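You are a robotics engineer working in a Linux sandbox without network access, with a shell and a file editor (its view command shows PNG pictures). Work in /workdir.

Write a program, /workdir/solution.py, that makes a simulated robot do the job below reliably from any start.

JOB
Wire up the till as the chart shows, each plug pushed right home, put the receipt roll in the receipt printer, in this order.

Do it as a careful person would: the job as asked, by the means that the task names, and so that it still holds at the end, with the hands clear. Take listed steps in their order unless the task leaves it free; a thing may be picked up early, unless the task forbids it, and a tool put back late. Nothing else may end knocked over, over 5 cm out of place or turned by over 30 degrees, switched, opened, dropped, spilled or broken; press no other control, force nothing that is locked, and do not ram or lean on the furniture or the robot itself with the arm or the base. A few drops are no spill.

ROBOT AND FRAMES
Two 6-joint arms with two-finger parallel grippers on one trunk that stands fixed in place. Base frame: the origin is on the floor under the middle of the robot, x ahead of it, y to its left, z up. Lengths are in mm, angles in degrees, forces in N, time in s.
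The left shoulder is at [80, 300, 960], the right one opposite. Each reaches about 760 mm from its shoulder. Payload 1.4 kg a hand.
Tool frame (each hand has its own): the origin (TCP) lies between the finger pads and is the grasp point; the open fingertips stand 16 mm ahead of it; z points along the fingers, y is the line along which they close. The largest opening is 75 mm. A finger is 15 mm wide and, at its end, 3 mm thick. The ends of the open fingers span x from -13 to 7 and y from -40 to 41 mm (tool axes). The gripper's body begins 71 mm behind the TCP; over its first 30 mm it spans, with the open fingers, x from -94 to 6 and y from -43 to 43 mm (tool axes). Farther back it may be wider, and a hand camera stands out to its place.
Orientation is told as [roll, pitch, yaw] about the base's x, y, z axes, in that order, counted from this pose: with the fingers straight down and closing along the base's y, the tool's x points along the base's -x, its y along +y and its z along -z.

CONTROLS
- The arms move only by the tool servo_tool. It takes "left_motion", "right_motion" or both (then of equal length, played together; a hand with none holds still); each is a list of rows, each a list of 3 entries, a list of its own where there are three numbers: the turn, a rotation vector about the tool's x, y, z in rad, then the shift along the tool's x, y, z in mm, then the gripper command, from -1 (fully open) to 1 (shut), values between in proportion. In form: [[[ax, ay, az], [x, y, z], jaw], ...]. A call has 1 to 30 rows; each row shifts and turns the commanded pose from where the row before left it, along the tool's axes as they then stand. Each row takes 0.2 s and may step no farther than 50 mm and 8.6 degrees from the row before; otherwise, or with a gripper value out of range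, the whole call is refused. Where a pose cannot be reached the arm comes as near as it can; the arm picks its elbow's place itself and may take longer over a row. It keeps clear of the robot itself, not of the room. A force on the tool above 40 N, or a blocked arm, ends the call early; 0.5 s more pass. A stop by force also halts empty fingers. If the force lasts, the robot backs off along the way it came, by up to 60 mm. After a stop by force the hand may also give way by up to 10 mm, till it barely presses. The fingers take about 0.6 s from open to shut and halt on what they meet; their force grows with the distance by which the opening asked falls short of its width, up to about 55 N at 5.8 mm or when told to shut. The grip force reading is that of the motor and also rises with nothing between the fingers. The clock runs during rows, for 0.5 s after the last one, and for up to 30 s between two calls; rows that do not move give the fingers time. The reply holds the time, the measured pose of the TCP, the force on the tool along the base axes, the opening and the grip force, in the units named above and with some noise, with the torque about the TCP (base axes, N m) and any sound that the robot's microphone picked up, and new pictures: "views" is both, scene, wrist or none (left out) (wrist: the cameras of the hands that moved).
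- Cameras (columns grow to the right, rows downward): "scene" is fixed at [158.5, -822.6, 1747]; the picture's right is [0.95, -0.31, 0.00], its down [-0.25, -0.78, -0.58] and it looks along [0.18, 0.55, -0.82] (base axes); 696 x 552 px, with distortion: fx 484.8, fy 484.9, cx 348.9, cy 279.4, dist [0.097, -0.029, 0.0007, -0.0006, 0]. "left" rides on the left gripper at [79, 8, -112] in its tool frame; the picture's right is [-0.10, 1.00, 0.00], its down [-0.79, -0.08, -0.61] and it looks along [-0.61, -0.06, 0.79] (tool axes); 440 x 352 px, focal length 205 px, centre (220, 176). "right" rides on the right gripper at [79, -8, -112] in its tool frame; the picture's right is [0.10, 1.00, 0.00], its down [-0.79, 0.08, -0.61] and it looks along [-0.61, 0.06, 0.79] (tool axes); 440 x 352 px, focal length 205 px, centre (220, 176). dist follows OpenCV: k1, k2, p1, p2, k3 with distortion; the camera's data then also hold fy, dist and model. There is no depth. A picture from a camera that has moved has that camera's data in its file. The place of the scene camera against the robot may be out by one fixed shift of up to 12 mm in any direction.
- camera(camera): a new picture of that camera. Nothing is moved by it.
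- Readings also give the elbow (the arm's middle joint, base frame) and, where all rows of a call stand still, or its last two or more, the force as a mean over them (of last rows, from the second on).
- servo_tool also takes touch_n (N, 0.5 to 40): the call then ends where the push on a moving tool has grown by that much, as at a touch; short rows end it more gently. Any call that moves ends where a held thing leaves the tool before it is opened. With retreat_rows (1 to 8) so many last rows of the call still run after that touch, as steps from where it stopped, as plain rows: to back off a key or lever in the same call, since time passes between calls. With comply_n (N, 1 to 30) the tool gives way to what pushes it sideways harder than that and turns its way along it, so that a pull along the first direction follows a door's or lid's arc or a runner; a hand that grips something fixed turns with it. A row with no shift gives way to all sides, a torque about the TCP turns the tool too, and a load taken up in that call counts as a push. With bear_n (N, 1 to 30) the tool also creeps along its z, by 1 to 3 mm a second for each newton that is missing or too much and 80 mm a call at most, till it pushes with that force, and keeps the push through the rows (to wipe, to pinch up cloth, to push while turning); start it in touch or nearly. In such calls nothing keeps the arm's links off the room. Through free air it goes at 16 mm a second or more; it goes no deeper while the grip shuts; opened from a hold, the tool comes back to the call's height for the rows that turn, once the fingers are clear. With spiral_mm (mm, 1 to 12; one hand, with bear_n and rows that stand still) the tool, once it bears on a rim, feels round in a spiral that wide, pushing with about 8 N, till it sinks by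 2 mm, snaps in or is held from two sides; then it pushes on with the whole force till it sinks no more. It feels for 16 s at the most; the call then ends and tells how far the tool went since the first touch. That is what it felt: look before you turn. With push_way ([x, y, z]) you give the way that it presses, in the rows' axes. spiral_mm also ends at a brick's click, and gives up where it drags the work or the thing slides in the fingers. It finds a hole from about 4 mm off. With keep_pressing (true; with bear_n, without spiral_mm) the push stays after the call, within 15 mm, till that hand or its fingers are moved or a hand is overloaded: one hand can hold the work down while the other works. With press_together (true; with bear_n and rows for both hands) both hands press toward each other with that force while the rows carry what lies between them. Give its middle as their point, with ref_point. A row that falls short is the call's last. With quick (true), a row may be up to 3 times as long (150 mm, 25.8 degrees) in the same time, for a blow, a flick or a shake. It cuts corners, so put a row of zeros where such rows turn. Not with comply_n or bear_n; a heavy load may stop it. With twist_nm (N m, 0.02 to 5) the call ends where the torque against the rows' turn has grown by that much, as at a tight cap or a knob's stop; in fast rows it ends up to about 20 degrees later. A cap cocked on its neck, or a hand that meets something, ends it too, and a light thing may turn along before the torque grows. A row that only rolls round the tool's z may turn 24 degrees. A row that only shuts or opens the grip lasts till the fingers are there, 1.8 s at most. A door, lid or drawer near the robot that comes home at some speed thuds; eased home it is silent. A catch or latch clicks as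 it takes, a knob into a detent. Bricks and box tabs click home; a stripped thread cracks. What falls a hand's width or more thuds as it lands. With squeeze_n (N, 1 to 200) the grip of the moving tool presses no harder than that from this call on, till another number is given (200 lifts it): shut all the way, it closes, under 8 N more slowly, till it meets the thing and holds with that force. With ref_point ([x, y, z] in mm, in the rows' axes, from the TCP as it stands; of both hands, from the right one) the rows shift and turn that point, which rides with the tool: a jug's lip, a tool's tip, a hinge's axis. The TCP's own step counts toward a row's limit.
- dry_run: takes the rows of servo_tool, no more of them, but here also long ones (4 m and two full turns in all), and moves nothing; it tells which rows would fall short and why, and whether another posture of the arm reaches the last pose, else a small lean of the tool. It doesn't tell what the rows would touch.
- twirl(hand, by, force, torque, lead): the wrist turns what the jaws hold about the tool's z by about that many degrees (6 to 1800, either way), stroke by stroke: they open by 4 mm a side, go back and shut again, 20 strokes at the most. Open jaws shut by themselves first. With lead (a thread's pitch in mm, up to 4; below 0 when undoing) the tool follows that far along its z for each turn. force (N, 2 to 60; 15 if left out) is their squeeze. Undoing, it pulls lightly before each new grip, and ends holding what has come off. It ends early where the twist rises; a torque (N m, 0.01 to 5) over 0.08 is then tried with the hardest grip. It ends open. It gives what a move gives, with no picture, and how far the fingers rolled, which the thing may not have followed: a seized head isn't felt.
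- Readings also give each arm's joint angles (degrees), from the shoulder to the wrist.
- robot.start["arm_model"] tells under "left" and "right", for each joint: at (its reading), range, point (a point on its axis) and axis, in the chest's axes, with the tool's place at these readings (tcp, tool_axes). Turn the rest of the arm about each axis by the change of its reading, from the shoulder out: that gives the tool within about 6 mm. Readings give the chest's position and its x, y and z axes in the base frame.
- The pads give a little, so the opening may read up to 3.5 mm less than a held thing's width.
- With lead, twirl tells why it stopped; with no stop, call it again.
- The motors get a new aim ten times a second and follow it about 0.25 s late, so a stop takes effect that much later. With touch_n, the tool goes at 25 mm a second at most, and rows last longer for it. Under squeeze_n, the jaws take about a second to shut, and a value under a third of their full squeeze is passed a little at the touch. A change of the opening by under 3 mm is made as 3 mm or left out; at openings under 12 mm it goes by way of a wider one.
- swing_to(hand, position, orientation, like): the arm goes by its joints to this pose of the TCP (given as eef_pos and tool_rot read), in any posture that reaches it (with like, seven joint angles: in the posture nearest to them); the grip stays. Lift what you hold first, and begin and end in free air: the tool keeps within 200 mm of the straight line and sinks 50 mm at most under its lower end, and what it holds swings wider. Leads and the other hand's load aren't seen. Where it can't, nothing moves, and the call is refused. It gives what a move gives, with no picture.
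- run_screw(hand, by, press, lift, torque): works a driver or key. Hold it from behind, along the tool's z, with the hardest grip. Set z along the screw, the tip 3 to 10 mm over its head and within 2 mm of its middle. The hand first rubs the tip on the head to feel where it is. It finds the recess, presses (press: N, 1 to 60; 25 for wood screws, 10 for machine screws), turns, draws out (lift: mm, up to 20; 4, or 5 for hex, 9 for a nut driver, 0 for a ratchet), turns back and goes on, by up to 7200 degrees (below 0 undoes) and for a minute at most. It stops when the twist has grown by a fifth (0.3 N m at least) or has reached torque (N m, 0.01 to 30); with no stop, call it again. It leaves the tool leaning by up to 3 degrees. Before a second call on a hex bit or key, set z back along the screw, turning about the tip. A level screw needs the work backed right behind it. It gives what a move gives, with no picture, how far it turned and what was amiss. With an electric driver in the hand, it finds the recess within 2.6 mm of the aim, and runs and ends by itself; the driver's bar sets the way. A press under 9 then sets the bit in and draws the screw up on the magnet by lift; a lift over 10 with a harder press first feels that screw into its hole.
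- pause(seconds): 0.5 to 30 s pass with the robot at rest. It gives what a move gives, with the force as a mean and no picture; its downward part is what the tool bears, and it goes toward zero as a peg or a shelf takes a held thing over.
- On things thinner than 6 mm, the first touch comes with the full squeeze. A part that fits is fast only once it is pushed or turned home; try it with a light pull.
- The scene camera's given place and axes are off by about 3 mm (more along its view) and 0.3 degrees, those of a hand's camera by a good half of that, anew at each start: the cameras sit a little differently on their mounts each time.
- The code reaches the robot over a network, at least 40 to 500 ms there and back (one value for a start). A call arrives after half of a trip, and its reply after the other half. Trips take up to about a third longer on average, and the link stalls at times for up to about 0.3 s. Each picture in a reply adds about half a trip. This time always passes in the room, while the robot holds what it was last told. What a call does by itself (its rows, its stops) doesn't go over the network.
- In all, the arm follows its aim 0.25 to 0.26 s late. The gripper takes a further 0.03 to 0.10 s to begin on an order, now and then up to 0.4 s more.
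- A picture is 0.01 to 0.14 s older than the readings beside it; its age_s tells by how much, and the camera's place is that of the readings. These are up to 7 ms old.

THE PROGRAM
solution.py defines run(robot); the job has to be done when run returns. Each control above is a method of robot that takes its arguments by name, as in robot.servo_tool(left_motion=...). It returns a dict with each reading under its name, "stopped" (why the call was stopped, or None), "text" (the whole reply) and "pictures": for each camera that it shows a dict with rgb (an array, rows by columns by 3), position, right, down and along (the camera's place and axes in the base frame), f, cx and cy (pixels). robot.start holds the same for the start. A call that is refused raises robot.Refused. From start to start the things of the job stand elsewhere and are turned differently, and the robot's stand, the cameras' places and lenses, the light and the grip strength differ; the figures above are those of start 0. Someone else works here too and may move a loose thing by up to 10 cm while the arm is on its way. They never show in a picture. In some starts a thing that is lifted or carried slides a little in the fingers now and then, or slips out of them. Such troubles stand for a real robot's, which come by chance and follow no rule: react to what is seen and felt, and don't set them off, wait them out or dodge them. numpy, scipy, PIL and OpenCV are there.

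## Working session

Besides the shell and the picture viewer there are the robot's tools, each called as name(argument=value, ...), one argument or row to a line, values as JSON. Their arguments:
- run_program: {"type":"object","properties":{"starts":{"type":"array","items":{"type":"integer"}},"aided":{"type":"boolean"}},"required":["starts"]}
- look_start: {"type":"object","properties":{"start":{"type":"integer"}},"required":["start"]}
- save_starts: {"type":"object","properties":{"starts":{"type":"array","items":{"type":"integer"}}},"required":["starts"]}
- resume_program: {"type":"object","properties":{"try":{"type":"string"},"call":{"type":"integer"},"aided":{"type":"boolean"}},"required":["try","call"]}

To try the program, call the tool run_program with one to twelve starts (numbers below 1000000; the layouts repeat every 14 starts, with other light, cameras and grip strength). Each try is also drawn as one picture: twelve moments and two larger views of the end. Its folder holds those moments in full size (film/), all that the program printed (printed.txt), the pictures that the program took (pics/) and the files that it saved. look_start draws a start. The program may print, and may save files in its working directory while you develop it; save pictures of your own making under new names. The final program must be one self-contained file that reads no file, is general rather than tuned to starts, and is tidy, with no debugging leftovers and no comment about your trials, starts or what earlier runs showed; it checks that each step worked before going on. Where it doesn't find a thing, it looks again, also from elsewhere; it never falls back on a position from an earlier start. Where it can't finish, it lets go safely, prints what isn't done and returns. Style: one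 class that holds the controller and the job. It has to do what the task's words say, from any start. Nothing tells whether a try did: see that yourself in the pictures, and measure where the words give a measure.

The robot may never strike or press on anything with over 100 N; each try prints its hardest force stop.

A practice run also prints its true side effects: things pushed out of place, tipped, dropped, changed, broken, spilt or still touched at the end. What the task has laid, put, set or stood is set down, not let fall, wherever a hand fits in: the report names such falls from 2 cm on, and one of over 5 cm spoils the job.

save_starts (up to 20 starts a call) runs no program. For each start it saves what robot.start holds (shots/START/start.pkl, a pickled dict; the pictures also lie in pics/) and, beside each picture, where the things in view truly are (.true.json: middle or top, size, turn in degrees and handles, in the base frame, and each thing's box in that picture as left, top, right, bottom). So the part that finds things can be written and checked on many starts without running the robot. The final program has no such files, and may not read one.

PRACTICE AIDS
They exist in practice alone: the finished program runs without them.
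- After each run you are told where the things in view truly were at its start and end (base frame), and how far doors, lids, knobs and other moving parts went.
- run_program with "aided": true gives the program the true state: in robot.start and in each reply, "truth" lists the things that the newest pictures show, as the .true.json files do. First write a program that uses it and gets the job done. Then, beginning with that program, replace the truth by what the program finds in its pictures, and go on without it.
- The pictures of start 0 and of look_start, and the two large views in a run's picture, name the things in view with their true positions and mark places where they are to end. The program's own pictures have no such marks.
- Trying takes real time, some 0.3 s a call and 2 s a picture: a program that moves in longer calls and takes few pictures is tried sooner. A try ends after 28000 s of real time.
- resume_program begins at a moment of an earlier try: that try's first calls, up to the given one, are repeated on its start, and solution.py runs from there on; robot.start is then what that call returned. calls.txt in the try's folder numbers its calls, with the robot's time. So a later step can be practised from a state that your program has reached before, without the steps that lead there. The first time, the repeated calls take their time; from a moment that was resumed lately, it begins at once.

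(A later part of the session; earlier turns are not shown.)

```bash
cd /workdir && cat src/e_core.py
```

```text
# ---------------------------------------------------------------- the robot and its job

JOINTS = [0, 1, 3, 4, 5, 6]  # the readings that belong to real joints
SLACK = np.array([0.3, 1.05, 0.9, 0.85, 0.7, 0.68])  # degrees a joint trails its aim, through friction
STIFFNESS = np.array([80.0, 80.0, 80.0, 10.0, 10.0, 10.0])  # N m per rad
SPARE = np.array([[6, 6, 22, 6, 6, 6], [6, 6, 10, 6, 6, 6]])  # degrees that a planned posture keeps from the joints' limits
NOSE = np.array([-15.0, 0.0, 29.0])  # about where a held plug's nose is in the tool frame
STILL = 4  # rows that let an arm come to rest
AHEAD, DOWN = np.array([1.0, 0, 0]), np.array([0, 0, -1.0])

# The order keeps each low socket free of hanging leads until it has its plug.
ORDER = ["receipt printer", "till PRINTER", "power supply", "till POWER", "cash drawer",
         "till DRAWER", "card reader", "till CARDS", "scanner", "till SCANNER"]
# The pushes that drive a plug home, in N: ever harder, and to one side or another to free it where it binds.
PUSHES = np.array([(8, 0, 0), (15, 0, 0), (21, 0, 0), (25, 0, -2), (28, 0, -4), (29, 0, 3), (30, 3, -1), (31, -3, -1)], float)
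HANGING = 340.0  # the height of the top of a lead that hangs free
HOME_WITHIN = 3.5  # mm that a plug may seem to stand out when it is right home
PATIENCE = 15  # setbacks at one step before it is given up

# How the hand is turned against a thing, how much wider the fingers stand than it, and where on it they land.
Grip = namedtuple("Grip", "tilt lean skew room slide lift")


class Setback(Exception):
    """A step did not work."""


def is_plain(grip):
    return abs(grip.lean) < 5 and not grip.lift


def tool_reading(reply, name):
    return frame(reply[name + "_eef_pos"], euler(*reply[name + "_tool_rot"]) @ FINGERS_DOWN)


class TillJob:
    def __init__(self, robot):
        self.robot, self.reply, self.in_doubt = robot, robot.start, False
        self.arms = [self.make_arm(name, first) for name, first in (("left", 6), ("right", 21))]
        self.take(robot.start)
        for arm in self.arms:
            arm.aim = arm.rest = arm.joints
        self.rough = self.till = np.eye(4)  # the till in the base frame: first guess and best estimate
        self.errors, self.fixes, self.fit = np.zeros(len(ERROR_SPREAD)), [], None
        self.plugs, self.roll, self.roll_loaded = [], None, False
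        self.setbacks, self.boldness, self.dice = Counter(), 0, np.random.default_rng(0)
        self.litter = {colour: np.zeros(TABLE_GRID.shape[:2], np.float32) for colour in PAINT}

    def make_arm(self, name, first):
        start = self.robot.start
        model, chest = start["arm_model"][name], np.array(start["chest position"])
        axes, limits = np.array(model["axis"])[JOINTS], np.array(model["range"])[JOINTS].T
        limits[0, 2] = max(limits[0, 2], 10)  # the elbow is never quite stretched
        arm = SimpleNamespace(
            name=name, side=1 if name == "left" else -1, axes=axes / np.linalg.norm(axes, axis=1)[:, None],
            points=np.array(model["point"])[JOINTS] + chest, zero=np.array(model["at"])[JOINTS],
            limits=limits, tool=frame(model["tcp"] + chest, Rotation.from_matrix(np.transpose(model["tool_axes"])).as_matrix()),
            joints=np.array(start[name + "_joint angles"])[JOINTS],
            errors=slice(first, first + 15), travel=0.0, opening=FULL_OPENING, width=FULL_OPENING, held=None,
            table=np.array([-0.2, 0.15]), ready=False, parked=False)
        arm.mount = inverse(tool_reading(start, name)) @ make_view(start["pictures"][name]).pose
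        return arm

    # ------------------------------------------------------------ where the hands truly are

    def model(self, arm, joints, drift=0):
        """The hand's and its camera's pose, and how the camera's changes with the errors and the joints."""
        offsets, stand, mount = np.split(self.errors[arm.errors], [6, 9])
        tool, jacobian = forward(arm, joints + offsets + drift)
        hand = inverse(self.till) @ shifted(tool, stand)
        camera = hand @ nudged(arm.mount, mount)

        def at_camera(axes, pivot):
            change = np.kron(np.eye(2), axes)
            change[:3, 3:] = np.radians(np.cross(axes.T, camera[:3, 3] - pivot)).T
            return change

        by_joints = at_camera(self.till[:3, :3].T, hand[:3, 3]) @ jacobian
        by_errors = np.zeros((6, len(self.errors)))
        by_errors[:, :6] = -at_camera(self.till[:3, :3].T, 0)
        by_errors[:, arm.errors] = np.hstack([by_joints, -by_errors[:, :3], np.kron(np.eye(2), hand[:3, :3])])
        return hand, camera, by_errors, by_joints

    def likeness(self, arm, joints, travel):
        """Covariance of the joints' leftover error in this posture with that at each fix."""
        apart = np.linalg.norm([fix.joints - joints for fix in self.fixes], axis=1)
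        since = np.abs([fix.travel - travel for fix in self.fixes])
        return ([fix.arm is arm for fix in self.fixes]
                * (DRIFT ** 2 * np.exp(-(apart / 50) ** 2 / 2) + PLAY ** 2 * np.exp(-since / 15)))

    def calibrate(self):
        """Fit the till's place and the arms' errors to all camera poses measured so far."""
        self.fixes = self.fixes[-120:]
        likeness = np.kron([self.likeness(fix.arm, fix.joints, fix.travel) for fix in self.fixes], np.ones((6, 6)))
        for _ in range(3 if len(self.fixes) < 12 else 1):
            _, cameras, by_errors, by_joints = zip(*(self.model(fix.arm, fix.joints) for fix in self.fixes))
            misses = np.concatenate([difference(fix.pose, camera) for fix, camera in zip(self.fixes, cameras)])
            by_errors, by_joints = np.vstack(by_errors), np.vstack(by_joints)
            trust = np.linalg.inv((by_errors * ERROR_SPREAD ** 2) @ by_errors.T + likeness * (by_joints @ by_joints.T)
                                  + block_diag(*(fix.noise for fix in self.fixes)))
            weights = trust @ (misses + by_errors @ self.errors)
            self.errors = ERROR_SPREAD ** 2 * (weights @ by_errors)
            self.till = nudged(self.rough, self.errors[:6])
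        self.fit = SimpleNamespace(by_errors=by_errors, by_joints=by_joints, trust=trust, weights=weights)

    def drift(self, arm, joints):
        if not self.fixes:
            return np.zeros(6)
        travel = arm.travel + np.linalg.norm(joints - arm.joints)
        return np.repeat(self.likeness(arm, joints, travel), 6) * self.fit.weights @ self.fit.by_joints

    def hand(self, arm, joints=None):
        joints = arm.joints if joints is None else joints
        return self.model(arm, joints, self.drift(arm, joints))[0]

    def joints_for(self, arm, pose, near=None, spare=SPARE):
        """The joint readings at which the hand is truly at this pose, or None if it is out of reach."""
        offsets, stand, _ = np.split(self.errors[arm.errors], [6, 9])
        goal, (low, high) = shifted(self.till @ pose, -stand), arm.limits + np.multiply([[1], [-1]], spare)
        if near is None:
            wrist = carry(goal, [-43, 0, -240]) - arm.points[0]
            near = np.clip([-arm.side * np.degrees(np.arctan2(wrist[1], wrist[0])), 25, 90, 30, 90, 0] - offsets, low, high)
        joints, miss = solve_joints(arm, goal, near + offsets, offsets + [np.minimum(low, near - 1), np.maximum(high, near + 1)])
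        return None if miss > 0.5 else joints - offsets - self.drift(arm, joints - offsets)

    def look(self, arm):
        """Take a picture with a hand's camera; the sockets in it improve the calibration."""
        self.drive(arm, [], still=1, views="wrist")
        view = make_view(self.reply["pictures"][arm.name])
        view.hand, view.pose, by_errors, by_joints = self.model(arm, arm.joints, self.drift(arm, arm.joints))
        view.table = arm.table
        if arm.held:
            self.sight_held(view, arm.held)
        self.mask_gripper(view, arm)
        unmarked = view.free.copy()
        for thing in filter(None, self.plugs + [self.roll]):
            pose = view.pose @ thing.in_camera if thing is arm.held else thing.pose
            if carry(inverse(view.pose), pose[:3, 3])[2] > 60:
                for part in parts_of(thing.kind):
                    cover(view.free, project(view, carry(pose, part)), 1 if thing is arm.held else 2)
        covariance = ((by_errors * ERROR_SPREAD ** 2) @ by_errors.T + (DRIFT ** 2 + PLAY ** 2) * by_joints @ by_joints.T
                      + spread(0.3, 0.3, 0.3, 0.1, 0.1, 0.1))
        if self.fixes:
            shared = ((by_errors * ERROR_SPREAD ** 2) @ self.fit.by_errors.T
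                      + by_joints @ self.fit.by_joints.T * np.repeat(self.likeness(arm, arm.joints, arm.travel), 6))
            covariance -= shared @ self.fit.trust @ shared.T
        view.marks, pose, noise = track(view, covariance)
        if view.marks:
            self.fixes.append(SimpleNamespace(arm=arm, joints=arm.joints, travel=arm.travel, pose=pose, noise=noise))
            self.calibrate()
            view.hand, view.pose, _, _ = self.model(arm, arm.joints, self.drift(arm, arm.joints))
        view.free, view.mount = unmarked, inverse(view.hand) @ view.pose
        hue = table_hue(view)
        view.table = arm.table = arm.table if hue is None else hue
        return view

    @staticmethod
    def sight_held(view, thing):
        """Measure how a thing sits in the fingers; the middle one of the last sightings counts."""
        view.free[GRIPPER_ROW:] = 0
        loose = spread(4, 2, 4, 0.5, 0.5, 0.5) if thing.kind == "roll" else spread(1, 3, 3, 0.5, 5, 0.5)
        fit = best_fit(fit_outline(view, view.pose @ nudged(thing.gripped, [0, shift, 0, 0, 0, 0]), thing.kind,
                                   loose, (6, 3, 2, 1.5)) for shift in (0, -3, 3))
        if fit.share > 0.4:
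            thing.sightings = thing.sightings[-2:] + [inverse(view.pose) @ fit.pose]
            thing.in_camera = sorted(thing.sightings, key=lambda pose: -pose[1, 0])[len(thing.sightings) // 2]

    @staticmethod
    def mask_gripper(view, arm):
        """Mask the fingers; a thing between them tells more closely where they are."""
        view.free[GRIPPER_ROW:] = 0
        middle, margin = ((arm.mount @ arm.held.in_camera)[1, 3], 2) if arm.held else (0, 5)
        for finger in finger_corners(arm.width):
            cover(view.free, project(view, finger + [0, middle, 0], arm.mount), margin)

    def in_hand(self, arm):
        """The pose of the held thing in the tool frame."""
        return nudged(arm.mount, self.errors[arm.errors][9:]) @ arm.held.in_camera

    # ------------------------------------------------------------ moving

    def take(self, reply):
        """Note the readings of a reply."""
        self.reply = reply
        self.in_doubt |= "heard: pop" in reply["text"]
        for arm in self.arms:
            rounded = np.array(reply[arm.name + "_joint angles"])[JOINTS]
            joints = solve_joints(arm, tool_reading(reply, arm.name), rounded)[0]
            arm.travel += max(0.0, np.linalg.norm(joints - arm.joints) - 0.15)
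            arm.joints, arm.width = joints, reply[arm.name + "_width"]

    def drive(self, arm, aims, still=STILL, **options):
        """Lead the joints' aims through these values; False if the robot stopped on the way."""
        jaw, rows, aims = 1 - 2 * arm.opening / FULL_OPENING, [], list(aims) or [arm.aim]
        pose = forward(arm, arm.aim)[0]
        for aim in aims + aims[-1:] * (still - 1):
            for step in between(pose, forward(arm, aim)[0], 45, 8):
                move, pose = inverse(pose) @ step, step
                rows.append([turn_vector(move[:3, :3]).tolist(), move[:3, 3].tolist(), jaw])
        arm.aim = aims[-1]
        for first in range(0, len(rows), 30):
            try:
                self.take(self.robot.servo_tool(**{arm.name + "_motion": rows[first:first + 30]}, **options))
            except self.robot.Refused as refusal:
                arm.aim = arm.joints
                raise Setback(f"a move was refused ({refusal})") from refusal
            if self.reply["stopped"] or "commanded pose" in self.reply["text"] or "out of reach" in self.reply["text"]:
                self.restart_aim(arm)
                break
        if arm.held and arm.width < arm.held.width - 4:
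            raise Setback(f"the {arm.held.kind} slipped out of the fingers")
        return arm.aim is aims[-1]

    def restart_aim(self, arm):
        """After a call that ended early, make the arm's aim the pose where it stands."""
        ending = self.reply
        if "commanded pose" not in ending["text"]:
            with suppress(self.robot.Refused):
                self.take(self.robot.swing_to(hand=arm.name, position=ending[arm.name + "_eef_pos"],
                                              orientation=ending[arm.name + "_tool_rot"], like=ending[arm.name + "_joint angles"]))
        arm.aim, self.reply = arm.joints, ending

    def follow(self, arm, poses, pace=30.0):
        """Move the hand through these poses at pace mm a row, leading each joint by its slack.

        Where a joint lands short, its aim is taken to lie a little short too."""
        pose, joints, lead, aims = self.hand(arm), arm.joints, np.clip(arm.aim - arm.joints, -SLACK, SLACK), []
        for goal in poses:
            for pose in between(pose, goal, pace, pace / 5):
                following = self.joints_for(arm, pose, joints, 1)
                if following is None or np.abs(following - joints).max() > 30:
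                    raise Setback("a pose is out of reach")
                change, joints = following - joints, following
                lead = np.where(abs(change) > 0.03, np.sign(change) * SLACK, lead)
                aims.append(joints + lead)
        if not self.drive(arm, aims):
            raise Setback(f"the arm was stopped ({self.reply['stopped'] or 'out of reach'})")
        arm.aim = arm.aim - 0.3 * np.clip(joints - arm.joints, -2, 2) * (abs(change) > 0.2)

    def joint_step(self, arm, joints, step):
        """The change of the joints that nudges the hand by a small step."""
        jacobian = forward(arm, joints)[1]
        step = np.kron(np.eye(2), self.till[:3, :3]) @ step
        return np.linalg.solve(jacobian.T @ jacobian + 1e-3 * np.eye(6), jacobian.T @ step)

    def give(self, arm, joints, force):
        """How far each joint's aim has to lead for a force on a plug's nose in the fingers."""
        tool, jacobian = forward(arm, joints)
        force = self.till[:3, :3] @ force
        load = np.r_[np.degrees(force), np.cross(tool[:3, :3] @ NOSE, force)]
        return np.degrees(load @ jacobian / 1000 / STIFFNESS)

    def stance(self, arm, goal, way):
        """The joints at a goal, and their change for each mm along way."""
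        joints = self.joints_for(arm, goal, arm.joints, 1)
        if joints is None:
            raise Setback("a pose is out of reach")
        return joints, self.joint_step(arm, joints, np.r_[way, 0, 0, 0])

    def settle(self, arm, goal, way, within, tries, beyond=0.0, force=0.0):
        """Run up to a pose along way, again and again, until the hand lands within so many mm of it.

        Every joint arrives from the same side each time. With beyond, the run is aimed so much farther,
        to end in touch, and then leans on with the force; only the miss across the way counts."""
        for _ in range(tries):
            joints, advance = self.stance(arm, shifted(goal, way * beyond), way)
            lead, back = np.copysign(SLACK, advance), np.copysign(np.maximum(abs(advance) * (7 + 1.5 * beyond), 0.2), advance)
            aims = [joints - back - 1.3 * lead] * 2 + [joints - back + 0.3 * lead]
            aims += [joints + lead - back * share for share in (0.75, 0.5, 0.25, 0, 0)]
            aims += [aims[-1] + self.give(arm, joints, share * force * way) for share in (0.5, 1) if force]
            if not self.drive(arm, aims):
                raise Setback(f"the arm was stopped ({self.reply['stopped'] or 'out of reach'})")
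            miss = difference(goal, self.hand(arm))
            if beyond:
                miss = np.r_[miss[:3] - way * (miss[:3] @ way), 0, 0, 0]
            arm.aim = arm.aim - 0.5 * np.clip(self.joint_step(arm, joints, miss), -2, 2)
            if np.linalg.norm(miss) < within:
                return

    def press(self, arm, goal, force):
        """Push toward a pose with a pulse of this force, keeping the soft wrist straight."""
        size = np.linalg.norm(force)
        joints, advance = self.stance(arm, goal, force / size)
        ramp = np.r_[min(2.5, size / 4):size:4.5] / size
        shares = np.r_[ramp, 1, 1, 1, ramp[::-1]]
        self.drive(arm, joints + np.copysign(SLACK, advance) + np.outer(shares, self.give(arm, joints, force)))

    def set_jaws(self, arm, opening, **options):
        """Open or shut the fingers; a stop by force halts them, and then they are told again."""
        arm.opening = opening
        for _ in range(3):
            if self.drive(arm, [], still=6, **options):
                return

    # ------------------------------------------------------------ finding a way

    def obstacles(self, arm):
        """Boxes round what this arm's hand has to keep clear of."""
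        boxes = [box[:2] for box in DEVICES.values()] + BACKGROUND
        boxes += [SOCKETS[plug.socket][1] + np.array([(-42, -9, -7), (0, 9, 7)]) for plug in self.plugs if plug.socket]
        other = self.arms[arm is self.arms[0]]
        bodies = [(carry(self.hand(other, other.rest), hand_balls(20)[:, :3]), 40)]
        if self.roll and self.roll is not arm.held:
            bodies.append((carry(self.roll.pose, parts_of("roll")[0]), 1))
        return np.array(boxes + [(points.min(0) - margin, points.max(0) + margin) for points, margin in bodies])

    def clearances(self, arm, poses, opening, load=np.zeros((0, 3)), boxes=None):
        """The distance of the hand and its load from the obstacles, at each of these poses."""
        balls = np.vstack([hand_balls(opening), np.c_[load, np.zeros(len(load))]])
        boxes = self.obstacles(arm) if boxes is None else boxes
        return np.array([(box_distance(carry(pose, balls[:, :3])[:, None], boxes[:, 0], boxes[:, 1]) - balls[:, 3:]).min()
                         for pose in poses])

    def reaches(self, arm, poses, joints=None):
        """Whether the arm can pass through these poses, without a jump of its joints and with its wrist clear."""
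        lows, highs = np.transpose([box[:2] for box in DEVICES.values()], (1, 0, 2))
        for pose in poses:
            before, joints = joints, self.joints_for(arm, pose, joints)
            if joints is None or (before is not None and np.abs(joints - before).max() > 30):
                return False
            tool, _, points = linkage(arm, joints)
            if box_distance(carry(pose @ inverse(tool), points[3:5])[:, None], lows, highs).min() < WRIST_RADIUS:
                return False
        return True

    def travel(self, arm, goal, height=150.0, pull=(0, 0, 0)):
        """Take the hand to a pose by a short free way that crosses at this height or more.

        pull shifts the top of the first rise, so that a lead in the hand stays slack."""
        start, opening = self.hand(arm), max(arm.width, arm.opening)
        load = carry(self.in_hand(arm), np.vstack(parts_of(arm.held.kind))) if arm.held else np.zeros((0, 3))
        ends = self.clearances(arm, [start, goal], opening, load)
        ways = []
        for level, back, share, upright in product(height + np.array([0, 45, 90]), (1000, -70, -130), (1, 0), (0, 1)):
            if share == 0 and not np.any(pull):
                continue
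            up, over = (shifted(pose, [min(0, back - pose[0, 3]), 0, max(0, level - pose[2, 3])])
                        for pose in (shifted(start, np.multiply(pull, share)), goal))
            middle = (up[:3, 3] + over[:3, 3]) / 2
            stops = [start, up] + [frame(middle, hand_axes(self.bearing(arm, middle), 25))] * upright + [over, goal]
            way = [pose for a, b in zip(stops, stops[1:]) for pose in between(a, b, 30, 6)]
            ways.append((len(way) + 10 * (1 - share), way))
        boxes, rated = self.obstacles(arm), []
        for length, way in sorted(ways, key=lambda item: item[0]):
            if rated and length > min(rated)[0]:
                break
            apart = np.linalg.norm([[pose[:3, 3] - end[:3, 3] for end in (start, goal)] for pose in way], axis=2)
            wanted = np.minimum((ends - 2 + 0.1 * apart).min(1), 18)
            lack = (wanted - self.clearances(arm, way, opening, load, boxes)).max()
            if lack < 10 and self.reaches(arm, way, arm.joints):
                rated.append((length + 4 * max(lack, 0), len(rated), way))
        if not rated:
            if start[2, 3] < 230 and not arm.held:
                self.follow(arm, [shifted(start, [-15, 0, 40])], 12)
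            raise Setback("there is no free way")
        arm.parked = False
        self.follow(arm, min(rated)[2])

    def bearing(self, arm, point):
        """The direction of a point from the arm's shoulder."""
        way = point - carry(inverse(self.till), arm.points[0])
        return np.degrees(np.arctan2(way[1], way[0]))

    def park(self, arm):
        """Draw an arm back to its own side."""
        for out in (460, 380, 320, 260):
            pose = inverse(self.till) @ frame((280, arm.side * out, TABLE_HEIGHT + 200), FINGERS_DOWN)
            joints = self.joints_for(arm, pose)
            if not arm.parked and joints is not None and self.clearances(arm, [pose], 20)[0] > 20:
                self.travel(arm, pose, 170)
                arm.parked, arm.rest = True, joints

    def turn_to(self, arm):
        """Make room for this arm to work."""
        self.park(self.arms[arm is self.arms[0]])
```

```bash
cd /workdir && sed -n 1,330p src/f_job.py
```

```text
    # ------------------------------------------------------------ finding the things

    def find_till(self):
        """Place the till roughly from whole pictures, then exactly from its sockets."""
        pictures = self.robot.start["pictures"]
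        for _ in range(3):
            views = [make_view(pictures[name]) for name in ("left", "right", "scene")]
            for view, arm in zip(views, self.arms):
                self.mask_gripper(view, arm)
            for place in rough_places(views)[:2]:
                self.rough = self.till = place
                for arm in self.arms:
                    self.lock_on(arm)
                if self.fixes:
                    return
            pictures = {name: self.robot.camera(camera=name)["pictures"][name] for name in pictures}
        raise Setback("the till was not found")

    def lock_on(self, arm):
        """Look at the sockets from several sides, to learn how this arm truly stands to them."""
        middle = np.clip(0.6 * self.hand(arm)[1, 3] - 20, -200, 60)
        arm.opening, seen = 3, 0
        for x, aside, z, yaw, tilt in ((-130, 0, 175, 0, 30), (-100, -40, 115, -25, 40), (-100, 40, 115, 25, 40),
                                       (-190, 0, 175, 0, 40), (-170, -100, 175, 15, 45), (-230, -60, 150, -10, 50)):
            pose = frame((x, middle + aside, z), hand_axes(yaw, tilt))
            if seen < 3 and (seen or z > 140) and self.reaches(arm, [pose]):
                try:
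                    self.travel(arm, pose, z)
                    seen += self.look(arm).marks > 1
                except Setback:
                    continue
        arm.ready, arm.rest = seen > 1, arm.joints
        if self.fixes:
            self.park(arm)

    def arms_for(self, *points):
        """The arms that can work, each with the cost of using it at these points, the best first."""
        costs = [(sum(abs(carry(self.till, point)[1] - arm.points[0][1]) for point in points) / 60 + 2 * arm.parked, arm)
                 for arm in self.arms if arm.ready]
        return sorted(costs, key=lambda item: item[0])

    def look_at(self, point, yaw=0.0):
        """Look down on a point of the table and note what lies there."""
        for (tilt, ahead), (_, arm) in product(((0, 15), (20, 70), (40, 170)), self.arms_for(point)):
            for way in (yaw, self.bearing(arm, point)):
                place = np.r_[point[:2], 165] - euler(yaw=way)[:, 0] * ahead
                pose = frame(np.minimum(place, [-110, 400, 165]), hand_axes(way, tilt))
                if self.clearances(arm, [pose], 3)[0] > 20 and self.reaches(arm, [pose]):
                    self.turn_to(arm)
                    arm.opening = 3
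                    self.travel(arm, pose)
                    return self.note_table(self.look(arm))

    def note_table(self, view):
        """Bring the list of loose plugs, the roll's place and the map of litter up to date."""
        roll = spot_roll(view)
        if roll and (self.roll is None or roll.share > 0.6):
            self.roll = SimpleNamespace(kind="roll", pose=roll.pose)
        plugged = [plug for plug in self.plugs if plug.socket]
        covered = [carry(plug.pose, parts_of(plug.kind)[0] * [1.5, 1, 1]) for plug in plugged]
        if self.roll:
            covered.append(carry(self.roll.pose, parts_of("roll")[0] * 1.15))
        shown, paints, found = read_table(view, covered)
        loose = [SimpleNamespace(kind=colour, pose=fit.pose, socket=None, share=fit.share, fresh=True)
                 for colour, fit in found]
        for plug in self.plugs:
            around = carry(plug.pose, lattice([-20, 0, 20], [-12, 12], [0])[:, :, 0])
            if not (plug.socket or sample(shown.astype(np.float32), grid_cells(around)).min() > 0.5):
                plug.share *= 0.9
                loose.append(plug)
        self.plugs = plugged
        for plug in sorted(loose, key=lambda plug: -plug.share):
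            alike = [other for other in self.plugs if other.kind == plug.kind]
            if len(alike) < 2 and all(other.socket or distance(other.pose, plug.pose) > 25 for other in alike):
                self.plugs.append(plug)
        for colour, paint in paints.items():
            self.litter[colour][shown] = paint[shown]

    def search(self, found, near=None):
        """Look over the table from one place after another until found() holds."""
        places = [(-130, 280, 0), (-130, -20, 0), (-130, -280, 0), (-130, -500, 0), (-90, 400, -20),
                  (-190, 130, 20), (-70, 130, -20), (-190, -380, -20), (-70, -150, 20), (-60, -570, 25)]
        for x, y, yaw in places if near is None else sorted(places, key=lambda place: abs(place[1] - near[1])):
            if found():
                break
            self.look_at(np.array([x, y, 0.0]), yaw)
        return found()

    def review(self, plug):
        """Look at a plug again that may have moved; True if that was needed."""
        if plug.fresh:
            return False
        plug.fresh = True
        self.look_at(plug.pose[:3, 3])
        return True

    def loose_ends(self, colour):
        return [plug for plug in self.plugs if plug.kind == colour and not plug.socket]

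    def under_loop(self, point):
        """How much a point is under a lead that hangs between two sockets, from 0 to 1."""
        ends = Counter(plug.kind for plug in self.plugs if plug.socket)
        apart = min([box_distance(point, *loop_of(colour)) for colour in ends if ends[colour] == 2], default=np.inf)
        return np.clip(1 - apart / 55, 0, 1)

    # ------------------------------------------------------------ choosing how to take a plug

    def litter_at(self, plug, pose, xs, ys):
        """How much of these points round a plug's pose is covered by other leads."""
        cells = grid_cells(carry(lying(plug.kind, *pose[:2, 3], heading(pose)), lattice(xs, ys, [0])[:, :, 0]))
        return np.max([sample(paint, cells) for colour, paint in self.litter.items() if colour != plug.kind], 0).mean()

    def grips(self, plug, pose, arm, options):
        """Those of the options (cost, grip) that this arm can use on a plug at this pose, the best first."""
        width, boxes, rated = girth(plug.kind, pose)[0], self.obstacles(arm), []
        others = np.array([other.pose[:3, 3] for other in self.plugs if other is not plug] + [BAY])
        for cost, grip in options:
            hand, xs = grip_pose(plug.kind, pose, grip), grip.slide + np.r_[-6:13:3]
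            beside = np.linspace(width / 2 + 2, (width + grip.room) / 2 + 5, 6)
            cost += self.litter_at(plug, pose, xs, np.r_[-beside, beside]) * (30 if grip.lift > 3 else 100)
            cost += self.litter_at(plug, pose, xs, [-4, 0, 4]) * 60
            cost += 12 * (np.linalg.norm(others - (hand @ arm.mount)[:3, 3], axis=1).min() < 45)
            cost += 40 * self.under_loop(pose[:3, 3]) + 10 * self.under_loop((hand @ arm.mount)[:3, 3])
            rated.append((cost + 4 * self.boldness * self.dice.random(), grip, hand))
        for cost, grip, hand in sorted(rated, key=lambda item: item[0]):
            way = [hand, shifted(hand, [0, 0, 30]), self.hover(hand)]
            if self.clearances(arm, way, width + grip.room, boxes=boxes).min() > 4 and self.reaches(arm, way):
                yield cost, grip

    @staticmethod
    def hover(hand):
        """The pose from which the hand comes down to a grip: above and behind it, and off the devices' faces."""
        return shifted(hand, hand[:3, 0] * [27, 27, 0] + [-np.clip(hand[0, 3] + 60, 0, 25), 0, 70])

    def can_seat(self, arm, socket, in_hand):
        """Whether this arm can push a plug home that it holds like this."""
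        colour = SOCKETS[socket][0]
        way = [seated(socket, *depth) @ inverse(in_hand) for depth in ((PLUG[colour][4],), (-10, (0, 25)), (-40,))]
        joints = self.joints_for(arm, way[0])
        if joints is None or not self.reaches(arm, way, joints):
            return False
        pushing = joints + self.give(arm, joints, 24 * AHEAD)
        return (((arm.limits[0] + SPARE[0] - 6 < pushing) & (pushing < arm.limits[1])).all()
                and self.clearances(arm, way, PLUG[colour][1]).min() > 4)

    def plan_grip(self, plug, pose, socket):
        """The best (cost, arm, grip) to take a plug at this pose straight to a socket, or None."""
        if on_side(pose):
            return None
        roll, plans = roll_of(pose) * (abs(roll_of(pose)) > 17), []
        holds = [Grip(tilt, roll, 0, 0, slide, 0) for tilt in (43, 48.5, 35) for slide in (-3, -7, 1)]
        leans = roll + np.array([0, 9, -9] + [-np.copysign(16, roll)] * int(abs(roll) > 20))
        for arm_cost, arm in self.arms_for(pose[:3, 3], SOCKETS[socket][1]):
            if plans and arm_cost > plans[0][0]:
                break
            options = [(abs(hold.tilt - 43) / 2 + abs(hold.slide + 3) / 2 + abs(lean - 0.65 * roll) / 2 + abs(skew) / 4
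                        + abs(22 - abs(lean) / 2 - room) / 5 + 2 * lift + 6 * bool(lean), hold._replace(lean=lean, skew=skew, room=room, lift=lift))
                       for hold in holds if self.can_seat(arm, socket, clamped(grip_pose(plug.kind, pose, hold), pose))
                       for lean, skew, room, lift in product(leans, (0, 12, -12), (22, 12), (0, 4.5))]
            plans += [(arm_cost + cost, arm, grip) for cost, grip in islice(self.grips(plug, pose, arm, options), 1)]
        return min(plans, key=lambda plan: plan[0], default=None)

    def anchor(self, plug):
        """Where a plug's lead is fast, if its other end is in a socket."""
        return next((carry(other.pose, (-27, 0, 0)) for other in self.plugs
                     if other.kind == plug.kind and other.socket and other is not plug), None)

    def free_places(self, plug, near):
        """Poses on the open table, near this one, to which a plug's lead lets it go, the best first.

        A lead that is fast at its other end twists the less, the straighter it runs."""
        rated, anchor = [], self.anchor(plug)
        xs = np.unique(np.clip(near[0, 3] + np.array([-100, -50, -25, 0, 25, 50, 100]), -195, -70))
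        for x, aside, turning in product(xs, np.r_[-210:211:30], np.r_[-120:121:30]):
            place = lying(plug.kind, x, near[1, 3] + aside, heading(near) + turning)
            cost = distance(place, near) / 10 + abs(turning) / 8
            if anchor is not None:
                way = carry(place, (-27, 0, 0)) - anchor
                if np.linalg.norm(way) > LEAD_LENGTH - 25:
                    continue
                cost += (LEAD_LENGTH - way @ place[:3, 0]) / (5 if on_side(plug.pose) else 15)
            cost += 150 * self.litter_at(plug, place, np.r_[-24:31:6], np.r_[-24:25:4])
            cost += 40 * self.under_loop(place[:3, 3])
            rated.append((cost, place))
        return [place for _, place in sorted(rated, key=lambda item: item[0])]

    def landing(self, arm, kind, in_hand, place, roll):
        """The hand's pose that sets a plug down at a place with this roll, or None if the arm cannot do that."""
        hand, width = place @ frame(axes=euler(roll)) @ inverse(in_hand), PLUG[kind][1]
        corners = np.vstack([carry(in_hand, parts_of(kind)[0]), *finger_corners(width)])
        hand = shifted(hand, [0, 0, -carry(hand, corners)[:, 2].min()])
        way = [hand, shifted(hand, [0, 0, 25] - 30 * hand[:3, 2])]
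        if (self.under_loop(carry(hand, (-10, 0, -90))) < 0.8 and self.clearances(arm, way, width + 4).min() > 2
                and self.reaches(arm, way)):
            return hand

    def plan_shift(self, plug, socket):
        """How to move a plug to a place from where it can be taken for a socket: (arm, grip, place, roll), or None.

        A plug that lies on its side is set down tipped so far that it falls flat."""
        roll, rolls, tilts = roll_of(plug.pose), [0], (35, 20, 0)
        if on_side(plug.pose):
            roll, rolls, tilts = roll - np.copysign(90, roll), np.copysign([35, 145], roll), (0,)
        options = [(abs(grip.tilt - 20) / 10 + abs(grip.lean * np.cos(np.radians(grip.skew)) - 0.7 * roll) / 3
                    + abs((grip.skew + 90) % 180 - 90) / 5 + (22 - grip.room) / 5 + grip.lift / 2, grip)
                   for grip in map(Grip._make, product(tilts, (0, 10, -10, 18, -18, 26, -26, 34, -34),
                                                       (0, 20, -20, 180, 160, 200), (22, 12), (0,), (0, 4.5)))]
        ways = sorted(((arm_cost + cost, arm, grip) for arm_cost, arm in self.arms_for(plug.pose[:3, 3])
                       for cost, grip in islice(self.grips(plug, plug.pose, arm, options), 12)), key=lambda way: way[0])
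        for place in self.free_places(plug, plug.pose)[:250] if ways else []:
            for roll, (_, arm, grip) in product(rolls, ways):
                if self.landing(arm, plug.kind, clamped(grip_pose(plug.kind, plug.pose, grip), plug.pose), place, roll) is not None:
                    plan = self.plan_grip(plug, place, socket)
                    if plan and (self.boldness or is_plain(plan[2])):
                        return arm, grip, place, roll
                    break

    # ------------------------------------------------------------ taking and laying down

    def close_in(self, arm, plug, grip):
        """Bring the open fingers round a plug on the table, looking as they come nearer."""
        def above(height):
            return shifted(grip_pose(plug.kind, plug.pose, grip), [0, 0, height])

        self.travel(arm, self.hover(above(0)), 130)
        fit = fit_lying(self.look(arm), plug.pose, plug.kind, (0, 30, -30), ((0, 0), (6, 0), (-6, 0), (0, 6), (0, -6)))
        plug.fresh = fit.share > 0.45 and distance(fit.pose, plug.pose) < 15
        if not plug.fresh:
            raise Setback(f"a {plug.kind} plug is not where it was")
        planned, plug.pose = plug.pose, fit.pose
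        if abs(roll_of(fit.pose) - roll_of(planned)) % 165 > 15 or abs(fit.pose[2, 0] - planned[2, 0]) > 0.15:
            raise Setback(f"a {plug.kind} plug lies tipped")
        self.follow(arm, [above(28)], 15)
        self.settle(arm, above(20), DOWN, 3, 2)
        fit = fit_outline(self.look(arm), plug.pose, plug.kind, spread(1.5, 2, 1.5, 0.5, 0.5, 2), (6, 3, 2, 1.5))
        if fit.share < 0.15:
            plug.fresh = False
            raise Setback(f"a {plug.kind} plug is not where it was")
        if fit.share > 0.4:
            plug.pose = fit.pose
        self.settle(arm, above(0), DOWN, 1.8, 3, beyond=0 if grip.lift else 2.5)

    def pick(self, arm, plug, grip, squarely=True):
        """Grip a plug; the fingers' opening tells whether they have it, and by which faces."""
        self.turn_to(arm)
        arm.opening = girth(plug.kind, plug.pose)[0] + grip.room
        self.close_in(arm, plug, grip)
        self.set_jaws(arm, 0, squeeze_n=200)
        width, height = girth(plug.kind, plug.pose)
        if abs(arm.width + 1 - width) > 1:
            plug.fresh = abs(arm.width + 1 - height) < 0.7
            if plug.fresh:
                plug.pose = lying(plug.kind, *plug.pose[:2, 3], heading(plug.pose), roll_of(plug.pose) + 90)
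            if squarely or plug.fresh or not min(width, height) - 2 < arm.width < np.hypot(width, height) - 1:
                raise Setback(f"the fingers missed a {plug.kind} plug")
        self.note_grip(arm, plug)

    def note_grip(self, arm, thing):
        thing.gripped = inverse(nudged(arm.mount, self.errors[arm.errors][9:])) @ clamped(self.hand(arm), thing.pose)
        arm.held, thing.in_camera, thing.width, thing.sightings = thing, thing.gripped, arm.width, []
        for plug in self.plugs:
            plug.fresh = False

    def slack_pull(self, arm):
        """The shift toward its other end that keeps the held plug's lead slack as it is lifted."""
        anchor = self.anchor(arm.held)
        way = np.zeros(3) if anchor is None else (anchor - self.hand(arm)[:3, 3]) * [1, 1, 0]
        return way * max(0, 1 - 0.77 * LEAD_LENGTH / max(np.linalg.norm(way), 1))

    def lay_down(self, arm, places, roll):
        """Set the held plug down at the first of these places that the arm can reach."""
        for place in places:
            hand = self.landing(arm, arm.held.kind, self.in_hand(arm), place, roll)
            if hand is not None:
                self.travel(arm, shifted(hand, [0, 0, 22]), 45, self.slack_pull(arm))
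                self.follow(arm, [shifted(hand, DOWN)], 8)
                return self.let_go(arm)
        raise Setback(f"there is no place for a {arm.held.kind} plug")

    def let_go(self, arm, room=14):
        """Open the fingers a little and draw the hand away, backward and, as far as the arm reaches, up."""
        thing, hand = arm.held, self.hand(arm)
        if thing and thing.kind != "roll" and not thing.socket:
            thing.pose = hand @ self.in_hand(arm)
        arm.held = None
        self.set_jaws(arm, min(FULL_OPENING, max(arm.opening, arm.width + room)))
        back = shifted(hand, [0, 0, 8] - 25 * hand[:3, 2])
        for way in [back, shifted(back, [0, 0, 30])], [back], [shifted(hand, [-30, 0, 12])]:
            if self.joints_for(arm, way[-1], arm.joints, 2) is not None:
                return self.follow(arm, way, 12)

    def shift(self, plugs, socket):
        """Move one of these plugs to where it can be taken better; False if there is no way to."""
        for plug in plugs:
            plan = self.plan_shift(plug, socket)
            if plan and not self.review(plug):
                arm, grip, place, roll = plan
                self.pick(arm, plug, grip, squarely=False)
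                self.lay_down(arm, [place], roll)
            if plan:
                return True
        return False

    def laying_way(self, arm, socket, place):
        """The hand's poses that lift the held lead clear and lay it from this place toward a socket, or None.

        A plug that could come to rest on its narrow side is toppled over its broad one, then dragged into line."""
        def holding(x, y, z, yaw, pitch):
            return frame((x, y, z), euler(0, pitch, yaw)) @ frame((72, 0, 0)) @ inverse(self.in_hand(arm))

        hand, (x, y), side = self.hand(arm), place[:2, 3], np.sign(heading(place))
        end, (_, width, height, _, _) = SOCKETS[socket][1][1] + side * 25, PLUG[arm.held.kind]
        for yaw, pitch in product(-side * np.array([45, 20, 0]), (-20, -40)):
            if height < width < 1.3 * height:
                topple = euler(yaw=yaw)[:2, 0] * 65
                foot = np.array([x - 0.4 * topple[0], y + side * 55])
                stops = [(*foot, HANGING), (*foot + topple, 275), (x + 15, y + 0.27 * (end - y), 235)]
            else:
                stops = [(x, y + side * 20, HANGING), (x, y + 0.27 * (end - y), 250)]
            hands = [shifted(hand, [-10, 0, 100]), holding(min(hand[0, 3], -150), min(hand[1, 3], 290), HANGING, 0, pitch),
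                     *(holding(*stop, yaw, pitch) for stop in stops),
                     holding(x, y + 0.65 * (end - y), 165, yaw, pitch / 2), holding(x / 2 - 75, end, 100, yaw, 0)]
            way = [pose for a, b in zip([hand] + hands, hands) for pose in between(a, b, 40, 8)]
            if self.reaches(arm, hands[2:3]) and self.reaches(arm, way, arm.joints):
                clearances = self.clearances(arm, way, arm.width)
                if clearances[:3].min() > -2 and clearances[3:].min() > 12:
                    return hands

    def lay_out(self, arm, socket):
        """Lift a loose lead clear of the others and lay it so that its far end is easy to take next."""
```

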